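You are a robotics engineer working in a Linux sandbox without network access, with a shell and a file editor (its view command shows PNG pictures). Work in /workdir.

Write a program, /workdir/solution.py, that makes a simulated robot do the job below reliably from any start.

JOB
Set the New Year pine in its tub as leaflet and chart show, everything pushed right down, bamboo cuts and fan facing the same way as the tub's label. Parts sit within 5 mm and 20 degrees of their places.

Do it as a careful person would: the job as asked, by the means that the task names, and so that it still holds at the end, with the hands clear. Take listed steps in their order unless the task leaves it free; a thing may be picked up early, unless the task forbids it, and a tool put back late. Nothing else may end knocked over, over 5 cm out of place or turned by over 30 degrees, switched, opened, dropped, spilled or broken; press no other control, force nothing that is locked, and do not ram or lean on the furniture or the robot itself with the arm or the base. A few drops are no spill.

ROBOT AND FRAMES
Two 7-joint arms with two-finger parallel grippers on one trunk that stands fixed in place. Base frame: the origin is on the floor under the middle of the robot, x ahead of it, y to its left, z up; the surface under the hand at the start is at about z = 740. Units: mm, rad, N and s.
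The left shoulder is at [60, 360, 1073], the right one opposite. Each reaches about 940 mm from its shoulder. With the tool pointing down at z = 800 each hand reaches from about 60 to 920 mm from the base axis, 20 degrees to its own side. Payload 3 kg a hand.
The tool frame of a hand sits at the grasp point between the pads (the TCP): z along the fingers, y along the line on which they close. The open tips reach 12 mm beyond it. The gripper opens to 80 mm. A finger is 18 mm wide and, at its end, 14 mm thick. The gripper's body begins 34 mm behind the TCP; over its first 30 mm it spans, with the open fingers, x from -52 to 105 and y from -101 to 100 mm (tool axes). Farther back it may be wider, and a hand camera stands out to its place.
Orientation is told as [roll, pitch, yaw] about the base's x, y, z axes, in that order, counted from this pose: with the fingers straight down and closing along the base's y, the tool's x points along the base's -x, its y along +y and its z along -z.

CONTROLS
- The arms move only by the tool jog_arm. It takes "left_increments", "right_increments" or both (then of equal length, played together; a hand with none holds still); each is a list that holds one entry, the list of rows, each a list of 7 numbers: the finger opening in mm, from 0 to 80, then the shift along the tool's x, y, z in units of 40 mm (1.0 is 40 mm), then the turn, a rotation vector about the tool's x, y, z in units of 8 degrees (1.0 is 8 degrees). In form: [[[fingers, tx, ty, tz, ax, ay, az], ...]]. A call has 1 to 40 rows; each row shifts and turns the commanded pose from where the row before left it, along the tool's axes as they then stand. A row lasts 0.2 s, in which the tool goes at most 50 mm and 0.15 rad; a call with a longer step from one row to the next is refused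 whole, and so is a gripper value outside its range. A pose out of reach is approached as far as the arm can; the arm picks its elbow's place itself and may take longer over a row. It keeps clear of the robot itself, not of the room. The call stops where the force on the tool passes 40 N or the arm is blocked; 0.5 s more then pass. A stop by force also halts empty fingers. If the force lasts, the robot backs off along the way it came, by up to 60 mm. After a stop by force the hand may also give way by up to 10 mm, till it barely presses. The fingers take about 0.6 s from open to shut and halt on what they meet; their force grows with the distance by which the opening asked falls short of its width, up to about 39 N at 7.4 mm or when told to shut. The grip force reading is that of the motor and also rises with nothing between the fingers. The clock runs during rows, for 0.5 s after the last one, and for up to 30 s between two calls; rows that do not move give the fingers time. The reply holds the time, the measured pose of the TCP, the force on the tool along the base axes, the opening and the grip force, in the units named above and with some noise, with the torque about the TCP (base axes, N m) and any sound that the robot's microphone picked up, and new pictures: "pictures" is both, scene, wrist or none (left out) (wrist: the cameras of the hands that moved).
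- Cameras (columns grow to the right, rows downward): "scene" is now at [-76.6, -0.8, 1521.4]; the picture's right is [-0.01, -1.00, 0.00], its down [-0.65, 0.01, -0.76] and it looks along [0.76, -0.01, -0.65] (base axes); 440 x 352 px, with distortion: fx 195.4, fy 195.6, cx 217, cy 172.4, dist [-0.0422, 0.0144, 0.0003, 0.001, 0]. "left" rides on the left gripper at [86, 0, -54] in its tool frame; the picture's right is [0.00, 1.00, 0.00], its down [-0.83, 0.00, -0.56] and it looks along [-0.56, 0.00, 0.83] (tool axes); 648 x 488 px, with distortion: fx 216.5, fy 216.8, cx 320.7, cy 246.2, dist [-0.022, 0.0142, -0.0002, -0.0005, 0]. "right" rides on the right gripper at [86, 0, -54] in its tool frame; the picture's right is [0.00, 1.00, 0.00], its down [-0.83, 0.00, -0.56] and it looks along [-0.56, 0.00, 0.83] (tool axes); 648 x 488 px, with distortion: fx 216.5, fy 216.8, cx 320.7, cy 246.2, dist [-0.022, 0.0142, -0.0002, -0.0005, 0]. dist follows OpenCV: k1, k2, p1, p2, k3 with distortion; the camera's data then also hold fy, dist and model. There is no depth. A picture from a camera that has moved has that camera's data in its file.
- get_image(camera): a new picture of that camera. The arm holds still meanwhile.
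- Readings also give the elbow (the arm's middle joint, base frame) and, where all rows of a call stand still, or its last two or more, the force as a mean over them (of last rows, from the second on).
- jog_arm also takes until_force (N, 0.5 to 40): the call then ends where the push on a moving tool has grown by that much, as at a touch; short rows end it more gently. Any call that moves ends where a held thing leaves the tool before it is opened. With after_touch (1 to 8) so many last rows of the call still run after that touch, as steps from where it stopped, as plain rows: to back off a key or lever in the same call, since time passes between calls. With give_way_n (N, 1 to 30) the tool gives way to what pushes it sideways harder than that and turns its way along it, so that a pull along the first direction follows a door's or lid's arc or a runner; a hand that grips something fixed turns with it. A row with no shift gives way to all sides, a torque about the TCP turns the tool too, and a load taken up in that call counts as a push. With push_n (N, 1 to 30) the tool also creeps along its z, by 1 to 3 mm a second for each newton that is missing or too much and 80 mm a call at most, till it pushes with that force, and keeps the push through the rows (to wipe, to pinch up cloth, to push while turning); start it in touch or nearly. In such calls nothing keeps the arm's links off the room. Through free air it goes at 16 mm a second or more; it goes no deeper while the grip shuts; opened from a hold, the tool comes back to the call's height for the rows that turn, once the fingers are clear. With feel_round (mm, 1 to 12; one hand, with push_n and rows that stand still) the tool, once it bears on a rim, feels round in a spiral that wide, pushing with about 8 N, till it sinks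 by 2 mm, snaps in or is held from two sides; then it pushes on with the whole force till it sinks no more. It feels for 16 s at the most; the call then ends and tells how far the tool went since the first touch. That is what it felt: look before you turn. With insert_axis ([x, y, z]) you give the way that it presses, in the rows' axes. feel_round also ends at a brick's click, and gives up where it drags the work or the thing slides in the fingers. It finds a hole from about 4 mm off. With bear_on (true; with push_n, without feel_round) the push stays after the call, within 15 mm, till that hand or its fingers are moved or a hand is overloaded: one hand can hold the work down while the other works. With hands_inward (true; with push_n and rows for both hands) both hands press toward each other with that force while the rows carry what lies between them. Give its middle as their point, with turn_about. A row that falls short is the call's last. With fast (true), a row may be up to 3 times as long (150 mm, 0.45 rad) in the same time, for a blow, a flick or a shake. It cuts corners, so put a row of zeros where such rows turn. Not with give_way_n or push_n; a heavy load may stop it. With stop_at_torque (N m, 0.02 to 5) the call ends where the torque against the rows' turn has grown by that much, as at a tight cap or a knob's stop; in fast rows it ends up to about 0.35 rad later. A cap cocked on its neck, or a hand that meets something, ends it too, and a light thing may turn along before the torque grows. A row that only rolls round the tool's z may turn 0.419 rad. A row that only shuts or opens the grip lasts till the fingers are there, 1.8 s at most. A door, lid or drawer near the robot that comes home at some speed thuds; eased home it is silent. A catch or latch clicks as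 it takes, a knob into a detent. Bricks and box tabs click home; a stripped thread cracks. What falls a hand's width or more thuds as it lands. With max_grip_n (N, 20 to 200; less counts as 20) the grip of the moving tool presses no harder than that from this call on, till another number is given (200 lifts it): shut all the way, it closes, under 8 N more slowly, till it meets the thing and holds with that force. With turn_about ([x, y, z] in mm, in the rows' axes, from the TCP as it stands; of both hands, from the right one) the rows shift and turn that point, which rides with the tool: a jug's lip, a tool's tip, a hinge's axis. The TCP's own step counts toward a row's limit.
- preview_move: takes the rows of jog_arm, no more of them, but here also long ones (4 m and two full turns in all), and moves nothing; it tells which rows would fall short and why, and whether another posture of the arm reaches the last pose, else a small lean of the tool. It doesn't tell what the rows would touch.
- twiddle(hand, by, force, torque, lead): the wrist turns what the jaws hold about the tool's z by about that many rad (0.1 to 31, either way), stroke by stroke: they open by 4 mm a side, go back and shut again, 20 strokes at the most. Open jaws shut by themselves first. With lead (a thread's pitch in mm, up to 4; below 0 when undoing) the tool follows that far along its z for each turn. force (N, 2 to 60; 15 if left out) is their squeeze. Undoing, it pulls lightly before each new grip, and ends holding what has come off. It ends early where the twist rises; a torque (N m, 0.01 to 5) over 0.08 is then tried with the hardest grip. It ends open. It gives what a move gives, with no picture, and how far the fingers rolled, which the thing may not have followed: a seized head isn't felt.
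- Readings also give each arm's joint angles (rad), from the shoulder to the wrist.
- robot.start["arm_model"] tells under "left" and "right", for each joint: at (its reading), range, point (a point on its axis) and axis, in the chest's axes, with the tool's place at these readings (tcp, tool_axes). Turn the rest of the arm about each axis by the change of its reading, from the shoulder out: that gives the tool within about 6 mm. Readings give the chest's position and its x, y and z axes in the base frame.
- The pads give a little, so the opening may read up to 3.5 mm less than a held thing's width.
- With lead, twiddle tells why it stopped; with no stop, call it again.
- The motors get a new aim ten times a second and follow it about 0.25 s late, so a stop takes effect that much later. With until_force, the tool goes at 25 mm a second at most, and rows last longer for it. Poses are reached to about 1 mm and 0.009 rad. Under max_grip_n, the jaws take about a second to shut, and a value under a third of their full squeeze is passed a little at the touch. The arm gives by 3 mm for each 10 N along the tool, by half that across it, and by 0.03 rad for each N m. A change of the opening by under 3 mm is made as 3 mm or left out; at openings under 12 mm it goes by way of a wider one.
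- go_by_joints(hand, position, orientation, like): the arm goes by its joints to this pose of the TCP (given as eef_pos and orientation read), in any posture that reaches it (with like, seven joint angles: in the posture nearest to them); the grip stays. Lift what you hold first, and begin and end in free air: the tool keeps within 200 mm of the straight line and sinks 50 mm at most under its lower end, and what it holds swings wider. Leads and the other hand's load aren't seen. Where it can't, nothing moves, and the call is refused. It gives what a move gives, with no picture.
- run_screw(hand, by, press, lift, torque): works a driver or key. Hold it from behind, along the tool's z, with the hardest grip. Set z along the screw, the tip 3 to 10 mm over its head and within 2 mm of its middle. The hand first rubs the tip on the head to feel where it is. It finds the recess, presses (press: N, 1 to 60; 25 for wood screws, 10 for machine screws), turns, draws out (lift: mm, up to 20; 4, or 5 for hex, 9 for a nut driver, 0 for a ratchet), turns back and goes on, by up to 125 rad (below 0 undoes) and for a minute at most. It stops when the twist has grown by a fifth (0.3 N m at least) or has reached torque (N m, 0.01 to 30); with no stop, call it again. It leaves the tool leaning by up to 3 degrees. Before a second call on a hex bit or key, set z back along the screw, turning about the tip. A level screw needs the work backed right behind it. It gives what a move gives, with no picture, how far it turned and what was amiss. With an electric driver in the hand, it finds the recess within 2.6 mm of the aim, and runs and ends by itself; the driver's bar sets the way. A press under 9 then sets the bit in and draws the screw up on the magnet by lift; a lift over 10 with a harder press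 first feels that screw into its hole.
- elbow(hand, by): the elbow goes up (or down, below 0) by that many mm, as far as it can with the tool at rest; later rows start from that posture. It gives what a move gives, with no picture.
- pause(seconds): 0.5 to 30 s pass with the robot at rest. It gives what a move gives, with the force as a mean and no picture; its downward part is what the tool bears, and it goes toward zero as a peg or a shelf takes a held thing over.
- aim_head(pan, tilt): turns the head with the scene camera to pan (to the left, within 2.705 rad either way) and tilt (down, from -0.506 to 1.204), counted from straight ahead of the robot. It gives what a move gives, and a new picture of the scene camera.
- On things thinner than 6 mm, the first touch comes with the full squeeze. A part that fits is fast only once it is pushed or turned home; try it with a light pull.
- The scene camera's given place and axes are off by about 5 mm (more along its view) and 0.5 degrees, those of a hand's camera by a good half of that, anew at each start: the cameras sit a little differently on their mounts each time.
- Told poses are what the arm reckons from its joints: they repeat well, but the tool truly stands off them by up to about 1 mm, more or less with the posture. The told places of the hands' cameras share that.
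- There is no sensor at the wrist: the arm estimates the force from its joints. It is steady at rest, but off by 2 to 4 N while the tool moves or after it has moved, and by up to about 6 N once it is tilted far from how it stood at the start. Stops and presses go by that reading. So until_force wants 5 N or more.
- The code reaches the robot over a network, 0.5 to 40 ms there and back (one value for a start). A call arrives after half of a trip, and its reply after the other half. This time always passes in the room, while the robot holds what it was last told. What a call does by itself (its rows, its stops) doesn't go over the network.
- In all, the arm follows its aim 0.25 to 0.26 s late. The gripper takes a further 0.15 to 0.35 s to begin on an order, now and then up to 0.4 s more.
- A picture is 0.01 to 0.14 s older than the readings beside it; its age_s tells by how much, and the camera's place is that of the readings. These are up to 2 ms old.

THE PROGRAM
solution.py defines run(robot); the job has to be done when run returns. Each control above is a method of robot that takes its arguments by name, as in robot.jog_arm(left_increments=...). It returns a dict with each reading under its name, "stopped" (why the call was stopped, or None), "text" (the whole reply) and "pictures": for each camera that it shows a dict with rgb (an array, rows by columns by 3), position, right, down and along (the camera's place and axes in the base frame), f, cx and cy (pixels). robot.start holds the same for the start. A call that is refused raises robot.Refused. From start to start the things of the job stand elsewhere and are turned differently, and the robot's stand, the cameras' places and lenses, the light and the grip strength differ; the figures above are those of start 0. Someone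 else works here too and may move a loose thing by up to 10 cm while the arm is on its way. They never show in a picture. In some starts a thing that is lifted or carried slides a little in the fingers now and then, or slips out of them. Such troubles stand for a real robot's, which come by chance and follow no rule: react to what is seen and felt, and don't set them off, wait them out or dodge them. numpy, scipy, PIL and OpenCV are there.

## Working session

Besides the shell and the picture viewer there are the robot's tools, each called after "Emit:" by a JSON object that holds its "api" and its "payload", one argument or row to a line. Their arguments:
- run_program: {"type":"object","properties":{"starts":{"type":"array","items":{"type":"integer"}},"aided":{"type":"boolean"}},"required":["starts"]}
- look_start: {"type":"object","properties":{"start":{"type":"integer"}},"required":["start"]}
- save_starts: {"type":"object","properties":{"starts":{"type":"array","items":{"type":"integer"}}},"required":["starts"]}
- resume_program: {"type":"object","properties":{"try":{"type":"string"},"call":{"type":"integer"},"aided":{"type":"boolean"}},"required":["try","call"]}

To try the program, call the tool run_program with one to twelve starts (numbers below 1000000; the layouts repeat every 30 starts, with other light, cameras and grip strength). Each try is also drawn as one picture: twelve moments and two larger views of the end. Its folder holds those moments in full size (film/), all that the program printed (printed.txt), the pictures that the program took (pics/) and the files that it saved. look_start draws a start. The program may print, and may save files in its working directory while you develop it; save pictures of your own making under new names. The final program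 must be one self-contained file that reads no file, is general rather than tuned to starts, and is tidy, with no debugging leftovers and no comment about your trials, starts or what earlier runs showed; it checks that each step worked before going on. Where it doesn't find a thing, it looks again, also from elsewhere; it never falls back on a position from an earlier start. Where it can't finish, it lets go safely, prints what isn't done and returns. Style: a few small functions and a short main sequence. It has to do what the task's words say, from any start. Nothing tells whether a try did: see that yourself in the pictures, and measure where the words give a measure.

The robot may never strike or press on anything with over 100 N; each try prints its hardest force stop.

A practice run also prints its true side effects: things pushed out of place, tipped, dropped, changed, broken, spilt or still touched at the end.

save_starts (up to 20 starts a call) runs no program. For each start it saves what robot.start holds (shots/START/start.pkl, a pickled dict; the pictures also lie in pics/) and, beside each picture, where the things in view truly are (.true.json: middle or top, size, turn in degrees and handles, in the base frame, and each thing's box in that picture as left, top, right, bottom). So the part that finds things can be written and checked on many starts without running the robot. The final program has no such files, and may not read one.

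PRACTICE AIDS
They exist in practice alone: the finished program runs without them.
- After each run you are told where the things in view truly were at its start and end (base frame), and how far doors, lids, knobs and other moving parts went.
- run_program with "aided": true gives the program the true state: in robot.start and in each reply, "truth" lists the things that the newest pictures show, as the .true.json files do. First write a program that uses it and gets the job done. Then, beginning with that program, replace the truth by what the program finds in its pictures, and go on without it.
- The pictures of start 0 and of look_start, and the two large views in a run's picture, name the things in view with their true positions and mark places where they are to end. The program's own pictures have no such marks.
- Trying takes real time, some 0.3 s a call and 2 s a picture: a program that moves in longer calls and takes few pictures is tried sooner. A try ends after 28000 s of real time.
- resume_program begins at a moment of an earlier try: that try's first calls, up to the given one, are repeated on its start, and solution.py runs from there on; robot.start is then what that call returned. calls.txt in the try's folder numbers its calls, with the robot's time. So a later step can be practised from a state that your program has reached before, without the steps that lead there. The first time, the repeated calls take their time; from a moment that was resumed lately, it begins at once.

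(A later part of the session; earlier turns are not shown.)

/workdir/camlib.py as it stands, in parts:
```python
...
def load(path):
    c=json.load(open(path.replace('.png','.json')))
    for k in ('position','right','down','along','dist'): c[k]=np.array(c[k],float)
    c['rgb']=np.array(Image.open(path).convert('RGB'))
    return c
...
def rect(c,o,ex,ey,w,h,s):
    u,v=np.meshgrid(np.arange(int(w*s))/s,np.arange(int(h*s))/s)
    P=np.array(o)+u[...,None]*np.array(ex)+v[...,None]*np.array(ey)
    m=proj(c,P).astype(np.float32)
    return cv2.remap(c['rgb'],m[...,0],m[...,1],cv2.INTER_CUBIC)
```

View /workdir/v.png

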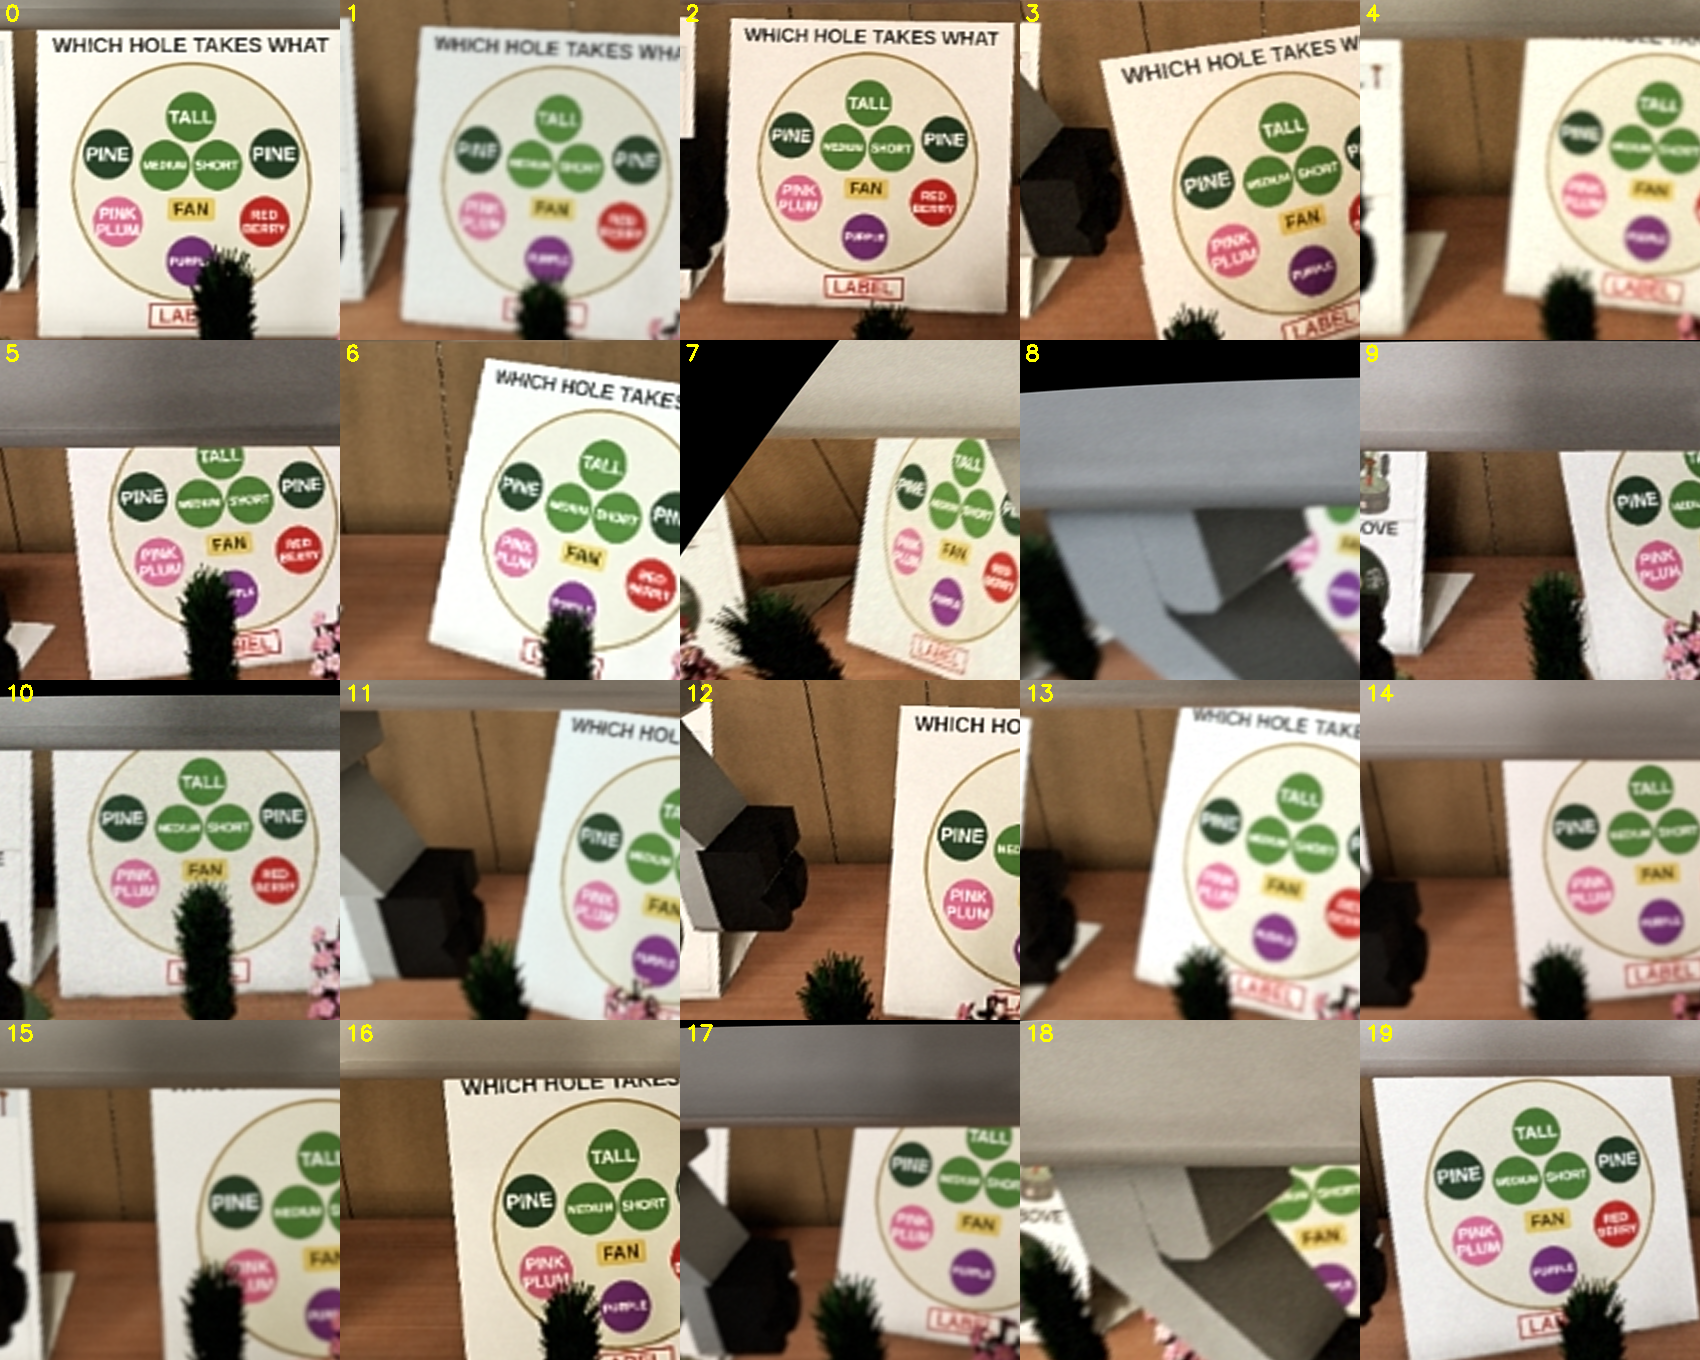

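```bash
cd /workdir; cat > base.py <<'E'
import numpy as np, cv2, pickle
from scipy.spatial.transform import Rotation as Rot
R0=np.diag([-1.,1,-1])
def ori(roll=0,pitch=0,yaw=0): return Rot.from_euler('xyz',[roll,pitch,yaw],degrees=True).as_matrix()@R0
class Arm:
    def __init__(s,robot,side):
        s.robot=robot; s.side=side; s.gap=80.; s.read(robot.start)
    def read(s,r):
        s.r=r; s.p=np.array(r[s.side+'_eef_pos'],float)
        s.R=Rot.from_euler('xyz',r[s.side+'_orientation']).as_matrix()@R0
        s.f=np.array(r[s.side+'_wrist_force']); s.q=np.array(r[s.side+'_joint angles'])
        return r
    def rows(s,way,step=40,turn=0.13):
        p,R=s.p,s.R; out=[]
        for (p1,R1) in way:
            p1=np.array(p1,float); R1=R if R1 is None else R1
            rv=Rot.from_matrix(R.T@R1).as_rotvec()
            n=int(max(1,np.ceil(np.linalg.norm(p1-p)/step),np.ceil(np.linalg.norm(rv)/turn)))
            for i in range(n):
                Ri=R@Rot.from_rotvec(rv*i/n).as_matrix()
                out.append([s.gap,*(Ri.T@(p1-p)/n/40),*(np.degrees(rv)/n/8)])
            p,R=p1,R1
        return [[float(x) for x in r] for r in out]
    def go(s,*way,step=40,**kw):
        rows=s.rows(way,step)
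        for i in range(0,len(rows),40):
            r=s.read(s.robot.jog_arm(**{s.side+'_increments':[rows[i:i+40]]},**kw))
            if r['stopped']: break
        R1=way[-1][1]
        print(s.side,'t',r['clock'],'at',s.p,'err',(s.p-way[-1][0]).round(1),'rot',None if R1 is None else np.degrees(Rot.from_matrix(s.R@R1.T).as_rotvec()).round(1),'F',s.f,'gap',r[s.side+'_finger_gap'],r[s.side+'_grasp_force'],'q',s.q,r['stopped'])
        return r
    def grip(s,gap,**kw):
        s.gap=gap
        r=s.read(s.robot.jog_arm(**{s.side+'_increments':[[[gap,0,0,0,0,0,0]]]},**kw))
        print(s.side,'grip',r[s.side+'_finger_gap'],r[s.side+'_grasp_force'],s.f,r['stopped'])
        return r
    def cam_to(s,c,R,**kw):
        return s.go((np.array(c)-R@[86,0,-54],R),pictures='wrist',**kw)
E
cat base.py > solution.py; cat >> solution.py <<'E'
def run(robot):
    L=Arm(robot,'left');Rr=Arm(robot,'right')
    print(robot.start.get('truth'))
    r=L.go((L.p+[0,0,130],None))
    print(r['text']); print(r.keys())
    L.cam_to([800,250,1200],ori(0,-30,0))
    L.cam_to([900,330,1080],ori(0,-35,0))
    L.cam_to([900,230,1080],ori(0,-35,0))
    L.cam_to([900,130,1080],ori(0,-35,0))
    L.cam_to([880,130,1000],ori(0,-40,0))
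    L.cam_to([880,130,1150],ori(0,-35,0))
    L.cam_to([500,300,1200],ori(0,-35,0))
    L.cam_to([500,280,950],ori(0,-45,0))
    L.cam_to([500,280,1200],ori(0,0,0))
    Rr.cam_to([690,-10,1100],ori(0,0,0))
    Rr.cam_to([720,-10,1000],ori(0,15,0))
    Rr.cam_to([720,-10,1100],ori(0,15,0))
    Rr.cam_to([500,-280,1100],ori(0,0,0))
    Rr.cam_to([480,-280,900],ori(0,-40,0))
    Rr.cam_to([480,-280,1100],ori(0,0,0))
E
```

```text
(no output)
```

Emit:
{"api": "run_program", "payload": {
  "starts": [0],
  "aided": true
}}

```text
start 0: the program ran to its end; ended at 32 s after 16 calls; force stops 0; side effects: none; picture: runs/004_start0/film.png
truly, at the start (base frame, mm): straw tub middle [756.0, -9.0, 790.0], turned -69.0 degrees; tall bamboo middle [770.0, 360.0, 898.0], turned -90.0 degrees; medium bamboo middle [770.0, 200.0, 873.0], turned -90.0 degrees; short bamboo middle [770.0, 280.0, 850.0], turned -90.0 degrees; pine sprig middle [772.0, -199.0, 851.0], turned -90.0 degrees; pine sprig middle [770.0, -358.0, 851.0], turned -90.0 degrees; gold fan middle [629.0, 220.0, 815.0], turned -90.0 degrees; plum blossom sprig middle [770.0, -280.0, 839.0], turned -90.0 degrees; red berry sprig middle [630.0, -220.0, 829.0], turned -90.0 degrees; purple rosette middle [630.0, -320.0, 796.0], turned -90.0 degrees
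truly, at the end (base frame, mm): straw tub middle [756.0, -9.0, 790.0], turned -69.0 degrees; tall bamboo middle [770.0, 360.0, 898.0], turned -90.0 degrees; medium bamboo middle [770.0, 200.0, 873.0], turned -90.0 degrees; short bamboo middle [770.0, 280.0, 850.0], turned -90.0 degrees; pine sprig middle [772.0, -199.0, 851.0], turned -90.0 degrees; pine sprig middle [770.0, -358.0, 851.0], turned -90.0 degrees; gold fan middle [629.0, 220.0, 815.0], turned -90.0 degrees; plum blossom sprig middle [770.0, -280.0, 839.0], turned -90.0 degrees; red berry sprig middle [630.0, -220.0, 829.0], turned -90.0 degrees; purple rosette middle [630.0, -320.0, 796.0], turned -90.0 degrees
ot [-0.1  0.1  0.2] F [-0.1 -0.4 -2. ] gap 79.9 0.0 q [ 0.129  0.902  0.04   0.546 -0.112  1.176  0.166] None
left t 5.7 at [ 907.7  256.1 1187.3] err [-93.7 -73.9 102.2] rot [-0.2  4.9  0. ] F [ 1.   1.  -1.4] gap 79.9 0.0 q [ 0.127  0.949  0.026  0.487 -0.094  1.183  0.152] None
left t 7.2 at [ 910.9  255.1 1181.3] err [-90.5  25.1  96.2] rot [-0.1  4.6  0.1] F [ 0.4  0.4 -1.4] gap 79.9 0.0 q [ 0.129  0.976  0.021  0.459 -0.094  1.182  0.152] None
left t 7.9 at [ 913.7  247.2 1175.3] err [-87.7 117.2  90.2] rot [-0.2  4.   0.1] F [ 1.6  0.3 -1.8] gap 79.9 0.1 q [ 0.14   0.99   0.019  0.456 -0.099  1.162  0.164] None
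left t 8.9 at [ 930.6  214.6 1128.3] err [-50.   84.6 114.4] rot [-0.2  6.6 -0.3] F [ 1.2  1.5 -0.5] gap 79.9 0.0 q [ 0.188  1.082 -0.024  0.428 -0.086  1.058  0.201] None
left t 9.6 at [ 930.3  213.8 1129. ] err [-51.1  83.8 -26.1] rot [-0.2  1.6 -0.2] F [0.8 1.3 0.7] gap 79.9 0.0 q [ 0.19   1.077 -0.024  0.436 -0.086  1.054  0.202] None
left t 13.4 at [ 602.1  298.  1204.7] err [ 0.7 -2.  -0.4] rot [ 0.  -0.3  0. ] F [-0.8  0.   0.3] gap 79.9 0.0 q [ 0.25  -0.353 -0.119  2.32  -0.213  0.567  0.271] None
left t 17.0 at [598.1 281.1 973.5] err [-0.9  1.1  0.9] rot [ 0.4 -0.   0.3] F [-1.5 -1.2 -1.5] gap 79.9 0.1 q [-1.033  0.14   1.065  2.351 -2.107  0.133  2.04 ] None
left t 19.9 at [ 585.6  281.9 1145.9] err [-0.4  1.9 -0.1] rot [-0.5  0.  -0.1] F [ 0.1 -0.3  0.3] gap 79.9 0.0 q [-1.424  0.614  1.85   1.95  -0.588  1.412  0.586] None
right t 22.5 at [ 766.2  -19.4 1047.8] err [-9.8 -9.4  1.8] rot [0. 0. 0.] F [ 0.3 -1.4 -2.2] gap 79.9 0.1 q [ 0.408  1.044  0.14   0.501 -0.12   1.6    0.475] None
right t 23.2 at [ 765.4  -19.6 1043.2] err [-23.7  -9.6 117.6] rot [  0.  -14.5   0. ] F [ 0.4 -1.6 -2. ] gap 79.9 0.0 q [ 0.405  1.044  0.141  0.51  -0.117  1.599  0.475] None
right t 23.9 at [ 765.4  -19.5 1043.4] err [-23.7  -9.5  17.8] rot [  0.  -14.5   0. ] F [ 0.4 -1.6 -1.8] gap 79.9 0.1 q [ 0.407  1.044  0.141  0.51  -0.117  1.599  0.475] None
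right t 26.4 at [ 585.6 -281.2 1045.5] err [-0.4 -1.2 -0.5] rot [ 0.  -0.1  0.2] F [-0.4 -0.8 -1.2] gap 79.9 0.0 q [ 0.127 -0.023  0.023  2.166  0.     0.997  0.145] None
right t 29.7 at [ 581.3 -279.5  915.1] err [0.7 0.5 1.2] rot [ 0.1 -0.2 -0.3] F [-0.2  0.2 -0.9] gap 79.9 0.0 q [ 1.058  0.321 -0.923  2.656 -0.229 -0.415  0.497] None
right t 31.7 at [ 566.6 -279.5 1045.1] err [ 0.6  0.5 -0.9] rot [0.  0.2 0. ] F [ 0.5 -0.3 -1.5] gap 79.9 0.1 q [ 1.564 -0.346 -1.333  2.21  -0.387  1.054  0.445] None
```

```bash
cd /workdir; ls runs/004_start0 runs/004_start0/pics; head -c 3500 runs/004_start0/printed.txt | tail -c 1500; cat runs/004_start0/calls.txt | cut -c1-200
```

```text
runs/004_start0:
calls.txt
film
film.png
pics
printed.txt
solution.py

runs/004_start0/pics:
000_left.json
000_left.png
000_right.json
000_right.png
000_scene.json
000_scene.png
002_left.json
002_left.png
003_left.json
003_left.png
005_left.json
005_left.png
006_left.json
006_left.png
007_left.json
007_left.png
008_left.json
008_left.png
009_left.json
009_left.png
011_left.json
011_left.png
012_left.json
012_left.png
014_right.json
014_right.png
015_right.json
015_right.png
016_right.json
016_right.png
017_right.json
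017_right.png
019_right.json
019_right.png
020_right.json
020_right.png
.1]
right_torque: [-0.03, 0.0, 0.06]
right_finger_gap: 79.9
right_grasp_force: 0.1
right_joint angles: [0.175, -0.026, 0.117, 2.075, 0.003, 1.093, 0.29]
right_elbow: [131.0, -338.0, 1390.9]
left joints allow a turn about the tool's z of: [3.84, -1.92]
chest position: [-0.1, 0.0, 1072.9]
chest axes: [[1.0, 0.0, 0.0], [0.0, 1.0, -0.0001], [0.0, 0.0001, 1.0]]
head pan, tilt: [-0.009, 0.705]
dict_keys(['stopped', 'text', 'clock', 'left_eef_pos', 'left_orientation', 'left_wrist_force', 'left_torque', 'left_finger_gap', 'left_grasp_force', 'left_joint angles', 'left_elbow', 'right_eef_pos', 'right_orientation', 'right_wrist_force', 'right_torque', 'right_finger_gap', 'right_grasp_force', 'right_joint angles', 'right_elbow', "left joints allow a turn about the tool's z of", 'chest position', 'chest axes', 'head pan, tilt', 'truth', 'pictures'])
left t 4.8 at [ 902.1  250.6 1196.6] err [0.6 0.6 0.4] rot [-0.1  0.1  0.2] F [-0.1 -0.4 -2. ] gap 79.9 0.0 q [ 0.129  0.902  0.04   0.546 -0.112  1.176  0.166] None
left t 5.7 at [ 907.7  256.1 1187.3] err [-93.7 -73.9 102.2] rot [-0.2  4.9  0. ] F [ 1.   1.  -1.4] gap 79.9 0.0 q [ 0.127  0.949  0.026  0.487 -0.094  1.183  0.152] None
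left t 7.2 at [ 910.9  255.1 1181.3] err [-90.5  25.1  96.2] rot [-0.1  4.6  0.1] F [ 0.4  0.4 -1.4] gap 79.9 0.0 q [ 0.129  0.976  0.021  0.459 -0.094  1.182  0.152] None
left t 7.9 at [ 913.7  247.2 1175.3] err [-87.7 117.2  90.2] rot [-0.2  4.   0.1] F [ 1.6  0.3 -1.8] gap 79.9 0.1 q [ 0.14   0.99   0.019  01 1.3 s jog_arm
2 4.8 s jog_arm
3 5.7 s jog_arm
4 7.2 s jog_arm
5 7.9 s jog_arm
6 8.9 s jog_arm
7 9.6 s jog_arm
8 13.4 s jog_arm
9 17.0 s jog_arm
10 19.9 s jog_arm
11 22.5 s jog_arm
12 23.2 s jog_arm
13 23.9 s jog_arm
14 26.4 s jog_arm
15 29.7 s jog_arm
16 31.7 s jog_arm
```

View /workdir/runs/004_start0/film.png

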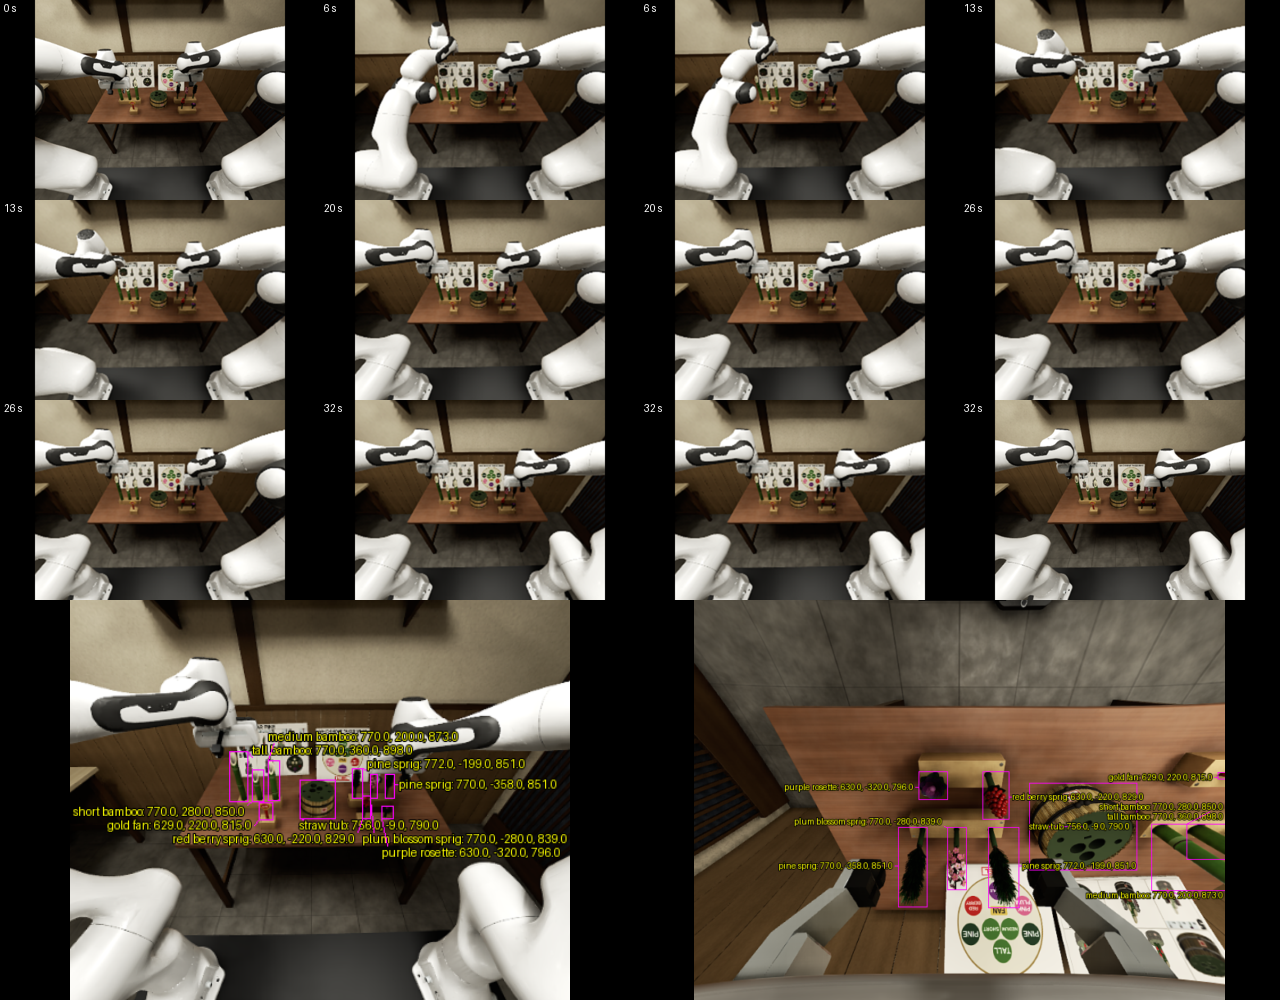

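```bash
cd /workdir; cat > show.py <<'E'
import sys
from PIL import Image
# show.py out scale cols files...
out=sys.argv[1]; sc=float(sys.argv[2]); cols=int(sys.argv[3]); fs=sys.argv[4:]
from PIL import ImageDraw
ims=[]
for f in fs:
    im=Image.open(f).convert('RGB')
    if 'left' in f or 'right' in f: im=im.rotate(180)
    im=im.resize((int(im.width*sc),int(im.height*sc)),Image.BICUBIC); ImageDraw.Draw(im).text((4,4),f[-30:],fill=(255,255,0)); ims.append(im)
w=max(i.width for i in ims);h=max(i.height for i in ims)
M=Image.new('RGB',(w*cols,h*((len(ims)+cols-1)//cols)))
for k,i in enumerate(ims): M.paste(i,((k%cols)*w,(k//cols)*h))
M.save(out)
E
P=runs/004_start0/pics
python3 -c "
from PIL import Image
Image.open('$P/007_left.png').rotate(180).crop((130,170,520,440)).resize((1560,1080),Image.LANCZOS).save('v.png')"
python3 show.py v2.png 1.4 2 $P/011_left.png $P/019_right.png $P/014_right.png $P/017_right.png
```

```text
(no output)
```

View /workdir/v.png

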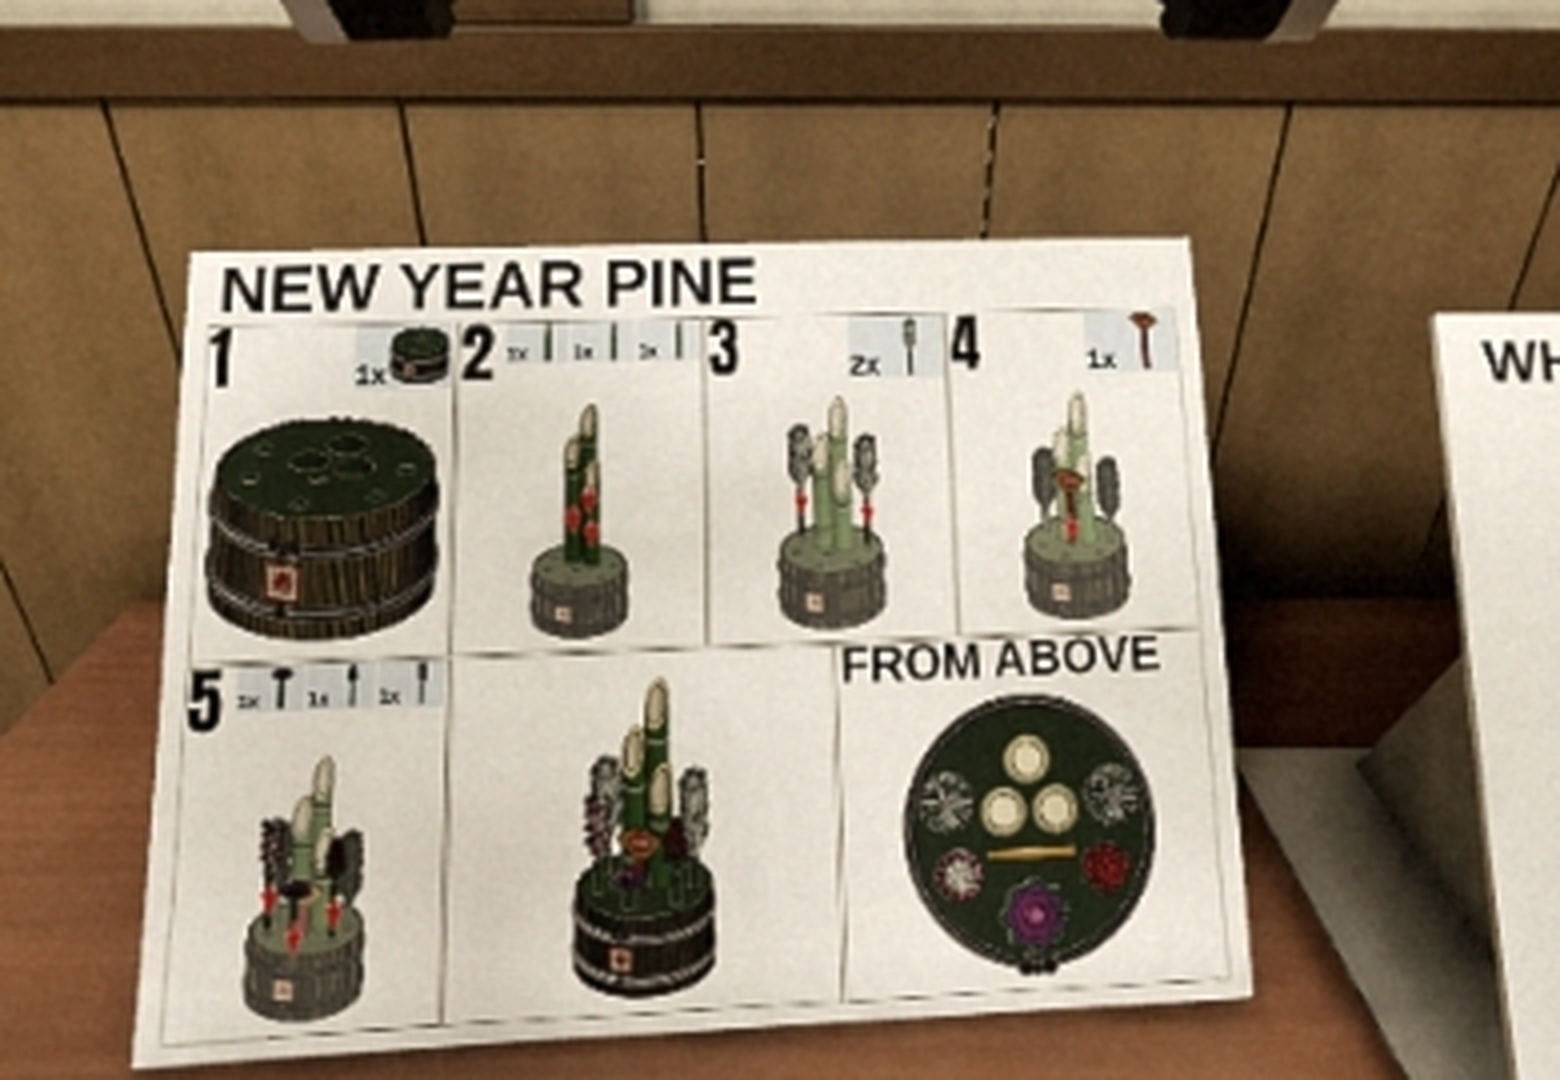

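View /workdir/v2.png

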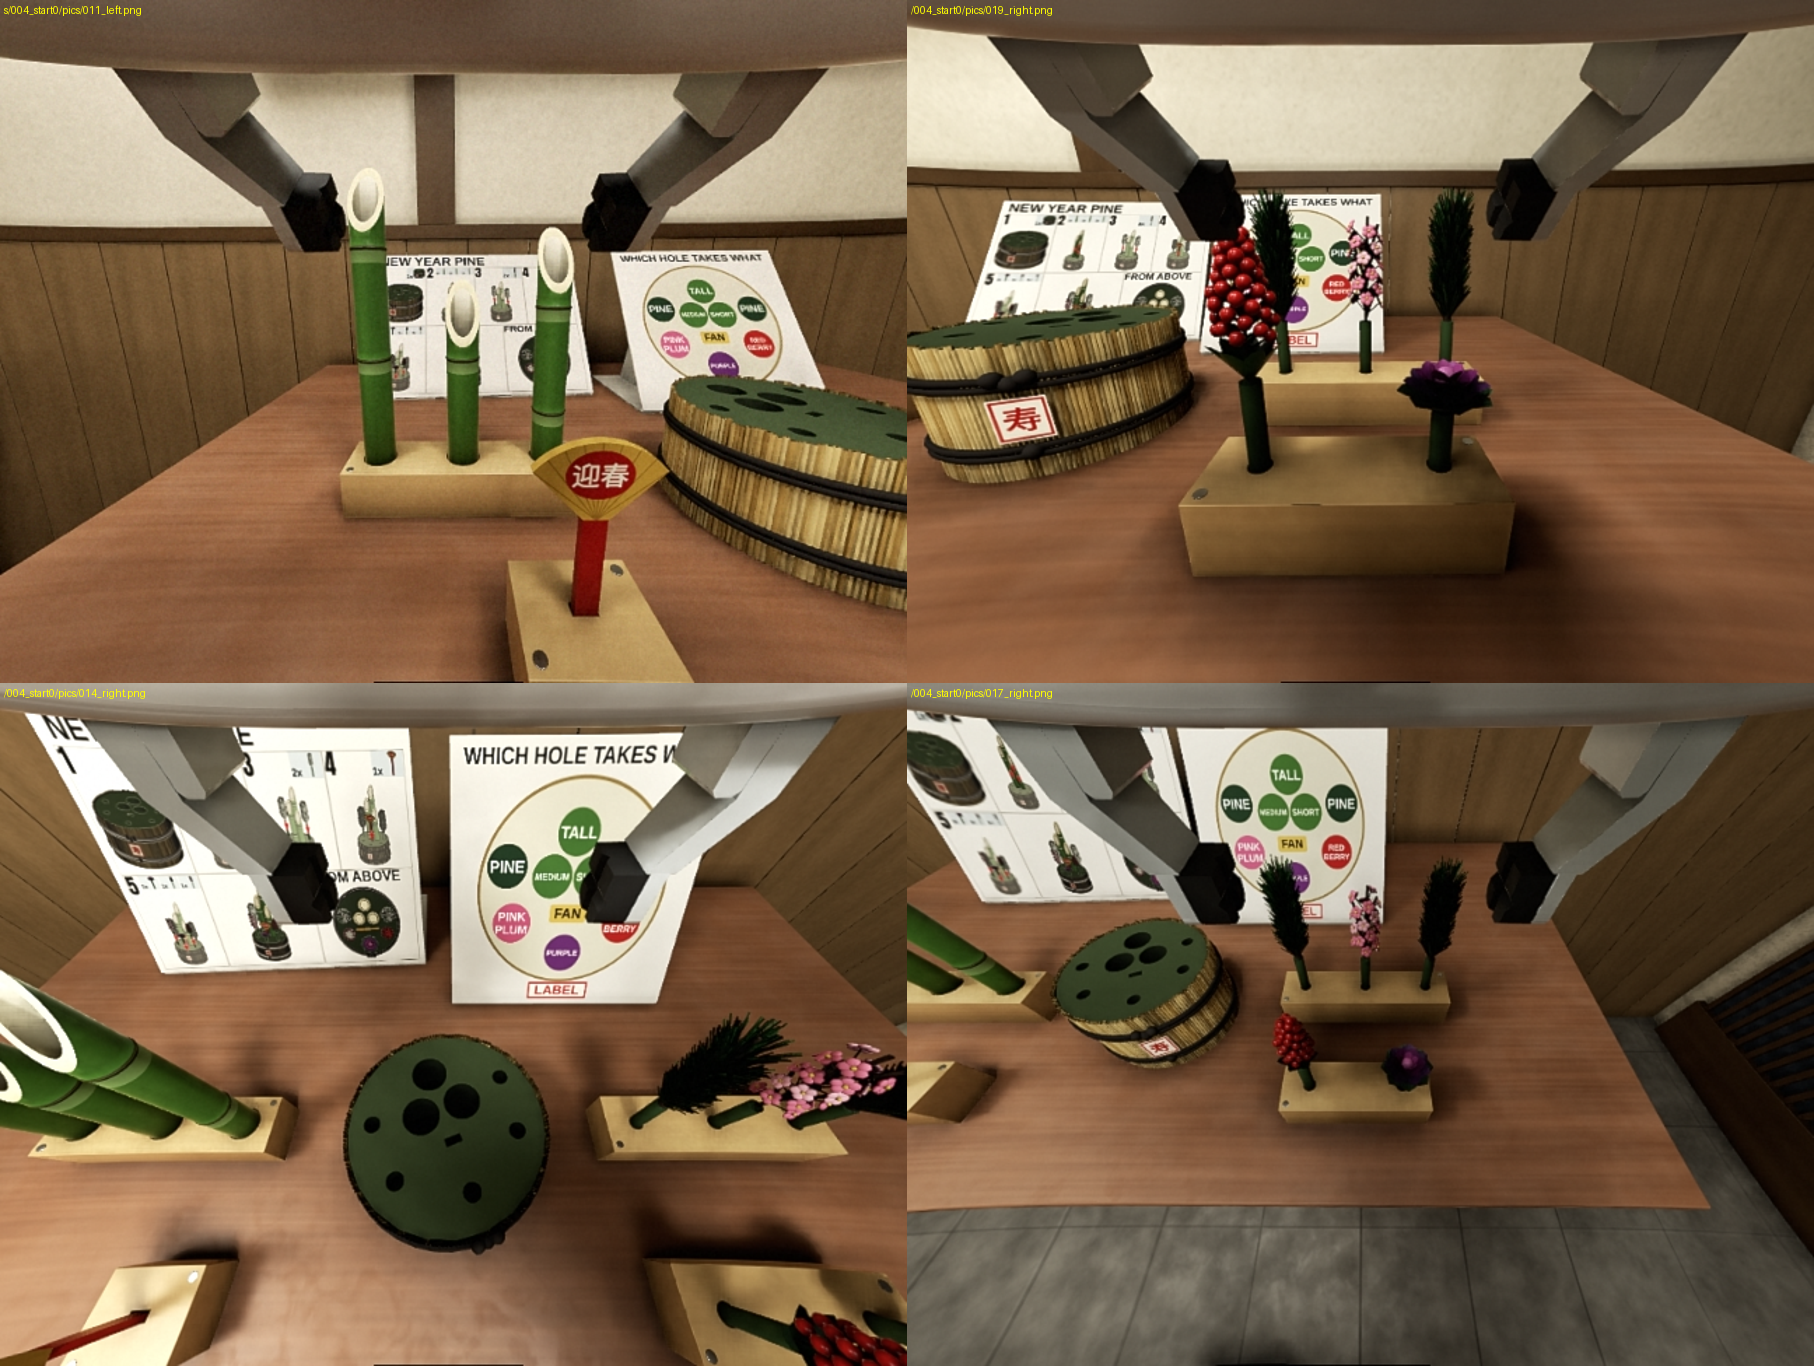

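```bash
cd /workdir; python3 -c "
from camlib import *
P='runs/004_start0/pics/'
c=load(P+'014_right.png')
a=np.radians(-69)
ex=np.array([np.cos(a),np.sin(a),0]);ey=np.array([-np.sin(a),np.cos(a),0])
o=np.array([756,-9,840])
im=rect(c,o-100*ex+100*ey,ex,-ey,200,200,5)
for k in range(0,1001,50):
    cv2.line(im,(k,0),(k,8),(255,255,0));cv2.line(im,(0,k),(8,k),(255,255,0))
cv2.drawMarker(im,(500,500),(255,255,0))
Image.fromarray((255*(im/255.)**0.6).astype(np.uint8)).save('v.png')
g=cv2.GaussianBlur(im[...,1],(0,0),2)
n,l,st,ce=cv2.connectedComponentsWithStats((g<np.median(g[450:550,300:400])*0.62).astype(np.uint8))
for s,q in zip(st,ce): print(s[2:4]/5,(4*s[4]/np.pi)**.5/5,(q[0]-500)/5,(500-q[1])/5)
def grid(im,y0,z0,s):
    im=(255*(im/255.)**0.6).astype(np.uint8)
    for z in range(740,1100,10):
        v=int((z0-z)*s); cv2.line(im,(0,v),(im.shape[1] if z%50==0 else 12,v),(255,255,0))
        if z%20==0: cv2.putText(im,str(z),(14,v+4),0,0.4,(255,255,0))
    return im
c=load(P+'019_right.png');l=load(P+'011_left.png')
A=grid(rect(c,[630,-170,980],[0,-1,0],[0,0,-1],200,240,4),0,980,4)
B=grid(rect(c,[770,-160,980],[0,-1,0],[0,0,-1],240,240,4),0,980,4)
Image.fromarray(np.hstack([A,B])).save('v2.png')
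A=grid(rect(l,[629,280,1060],[0,-1,0],[0,0,-1],120,320,4),0,1060,4)
B=grid(rect(l,[770,400,1060],[0,-1,0],[0,0,-1],240,320,4),0,1060,4)
Image.fromarray(np.hstack([A,B])).save('v3.png')
"
```

```text
[200. 200.] 211.11995324454907 0.10338771564578338 1.7132135536049304
[1. 1.] 1.0585134856802454 -2.181818181818187 83.98181818181817
[2.4 1.8] 1.9413369239820484 -14.5 82.74054054054054
[2.6 2.8] 2.5731003930322744 -5.815384615384619 81.88
[2.4 1.8] 2.152810243109223 0.0549450549450512 82.38681318681319
[4.8 2. ] 2.745465007031079 -10.208108108108103 81.82162162162163
[9.6 5. ] 5.205241350020598 -21.39436090225564 79.56090225563909
[8.2 4. ] 4.148999716174901 31.033136094674546 76.28224852071006
[7.8 4.6] 4.728433821631583 -35.61138952164009 74.6123006833713
[1.6 2.4] 1.8881394877652593 -41.10857142857143 71.99714285714285
[19.4 15.4] 9.839569857552807 -52.3973698053656 64.2559705418201
[2.2 2.6] 2.3561248725492687 54.928440366972474 61.62018348623853
[31.6 31.2] 31.20616178569934 -0.5580461272945968 44.233512891585164
[0.2 0.2] 0.22567583341910252 61.2 58.0
[1.8 1.6] 1.54715556557901 62.65106382978725 56.668085106382975
[ 9.4 12.8] 6.966770517628983 -66.8635886673662 49.51374606505771
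[0.6 0.6] 0.5970821321441846 66.6 50.0
[3.4 4.6] 3.532385530828224 -73.16816326530612 40.89469387755101
[2.  1.8] 1.8054066673528202 75.184375 38.234375
[ 8.4 20.2] 7.589555784353836 -79.98797524314766 24.38196286472148
[31.6 31.4] 31.50745004342801 18.34546480607428 9.776523702031602
[31.8 31.4] 31.56074714954024 -19.131997136721544 9.638500869209532
[13. 13.] 12.95426462583247 59.58003034901365 18.22300455235205
[13.4 13.2] 13.345439202872063 -60.20274521018016 17.699571060909353
[3.6 2.6] 3.110726690017501 81.89263157894736 20.67368421052631
[1.4 1.6] 1.3727325035155395 -83.8 12.854054054054052
[0.6 0.8] 0.7136496464611085 -84.44 9.9
[ 4.  11.8] 6.196846348685153 -84.39310344827587 2.2572944297082245
[2.6 2.4] 2.3883285285767384 85.05 5.2625
[3.  6.6] 4.062165001543845 85.27469135802468 -2.2969135802469167
[ 6.6 23.2] 9.462251570624016 -82.96643913538112 -17.2749715585893
[ 6.8 14. ] 7.312732791431452 82.66 -20.52476190476191
[14.2  6.8] 10.877013307741759 -0.2390012914334875 -18.48497632371932
[14.2 13.8] 13.900605501524325 52.5972061149183 -30.591881918819194
[14.  13.6] 13.742157373393718 -52.85992448759439 -30.847087378640776
[164.4  66.8] 42.046018159557974 4.638436275639537 -72.11759622032726
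[15. 15.] 14.848372286763986 -0.004111804111801121 -58.9887271887272
[1.8 3.6] 2.543237481489809 99.14015748031495 -60.08346456692914
[1.8 3.8] 2.6606788360731373 99.10647482014387 -64.95683453237409
[1.2 3.2] 1.9281751659604673 99.36712328767123 -70.55342465753424
[3.2 2.2] 2.602620675010299 56.778947368421065 -72.63007518796992
```

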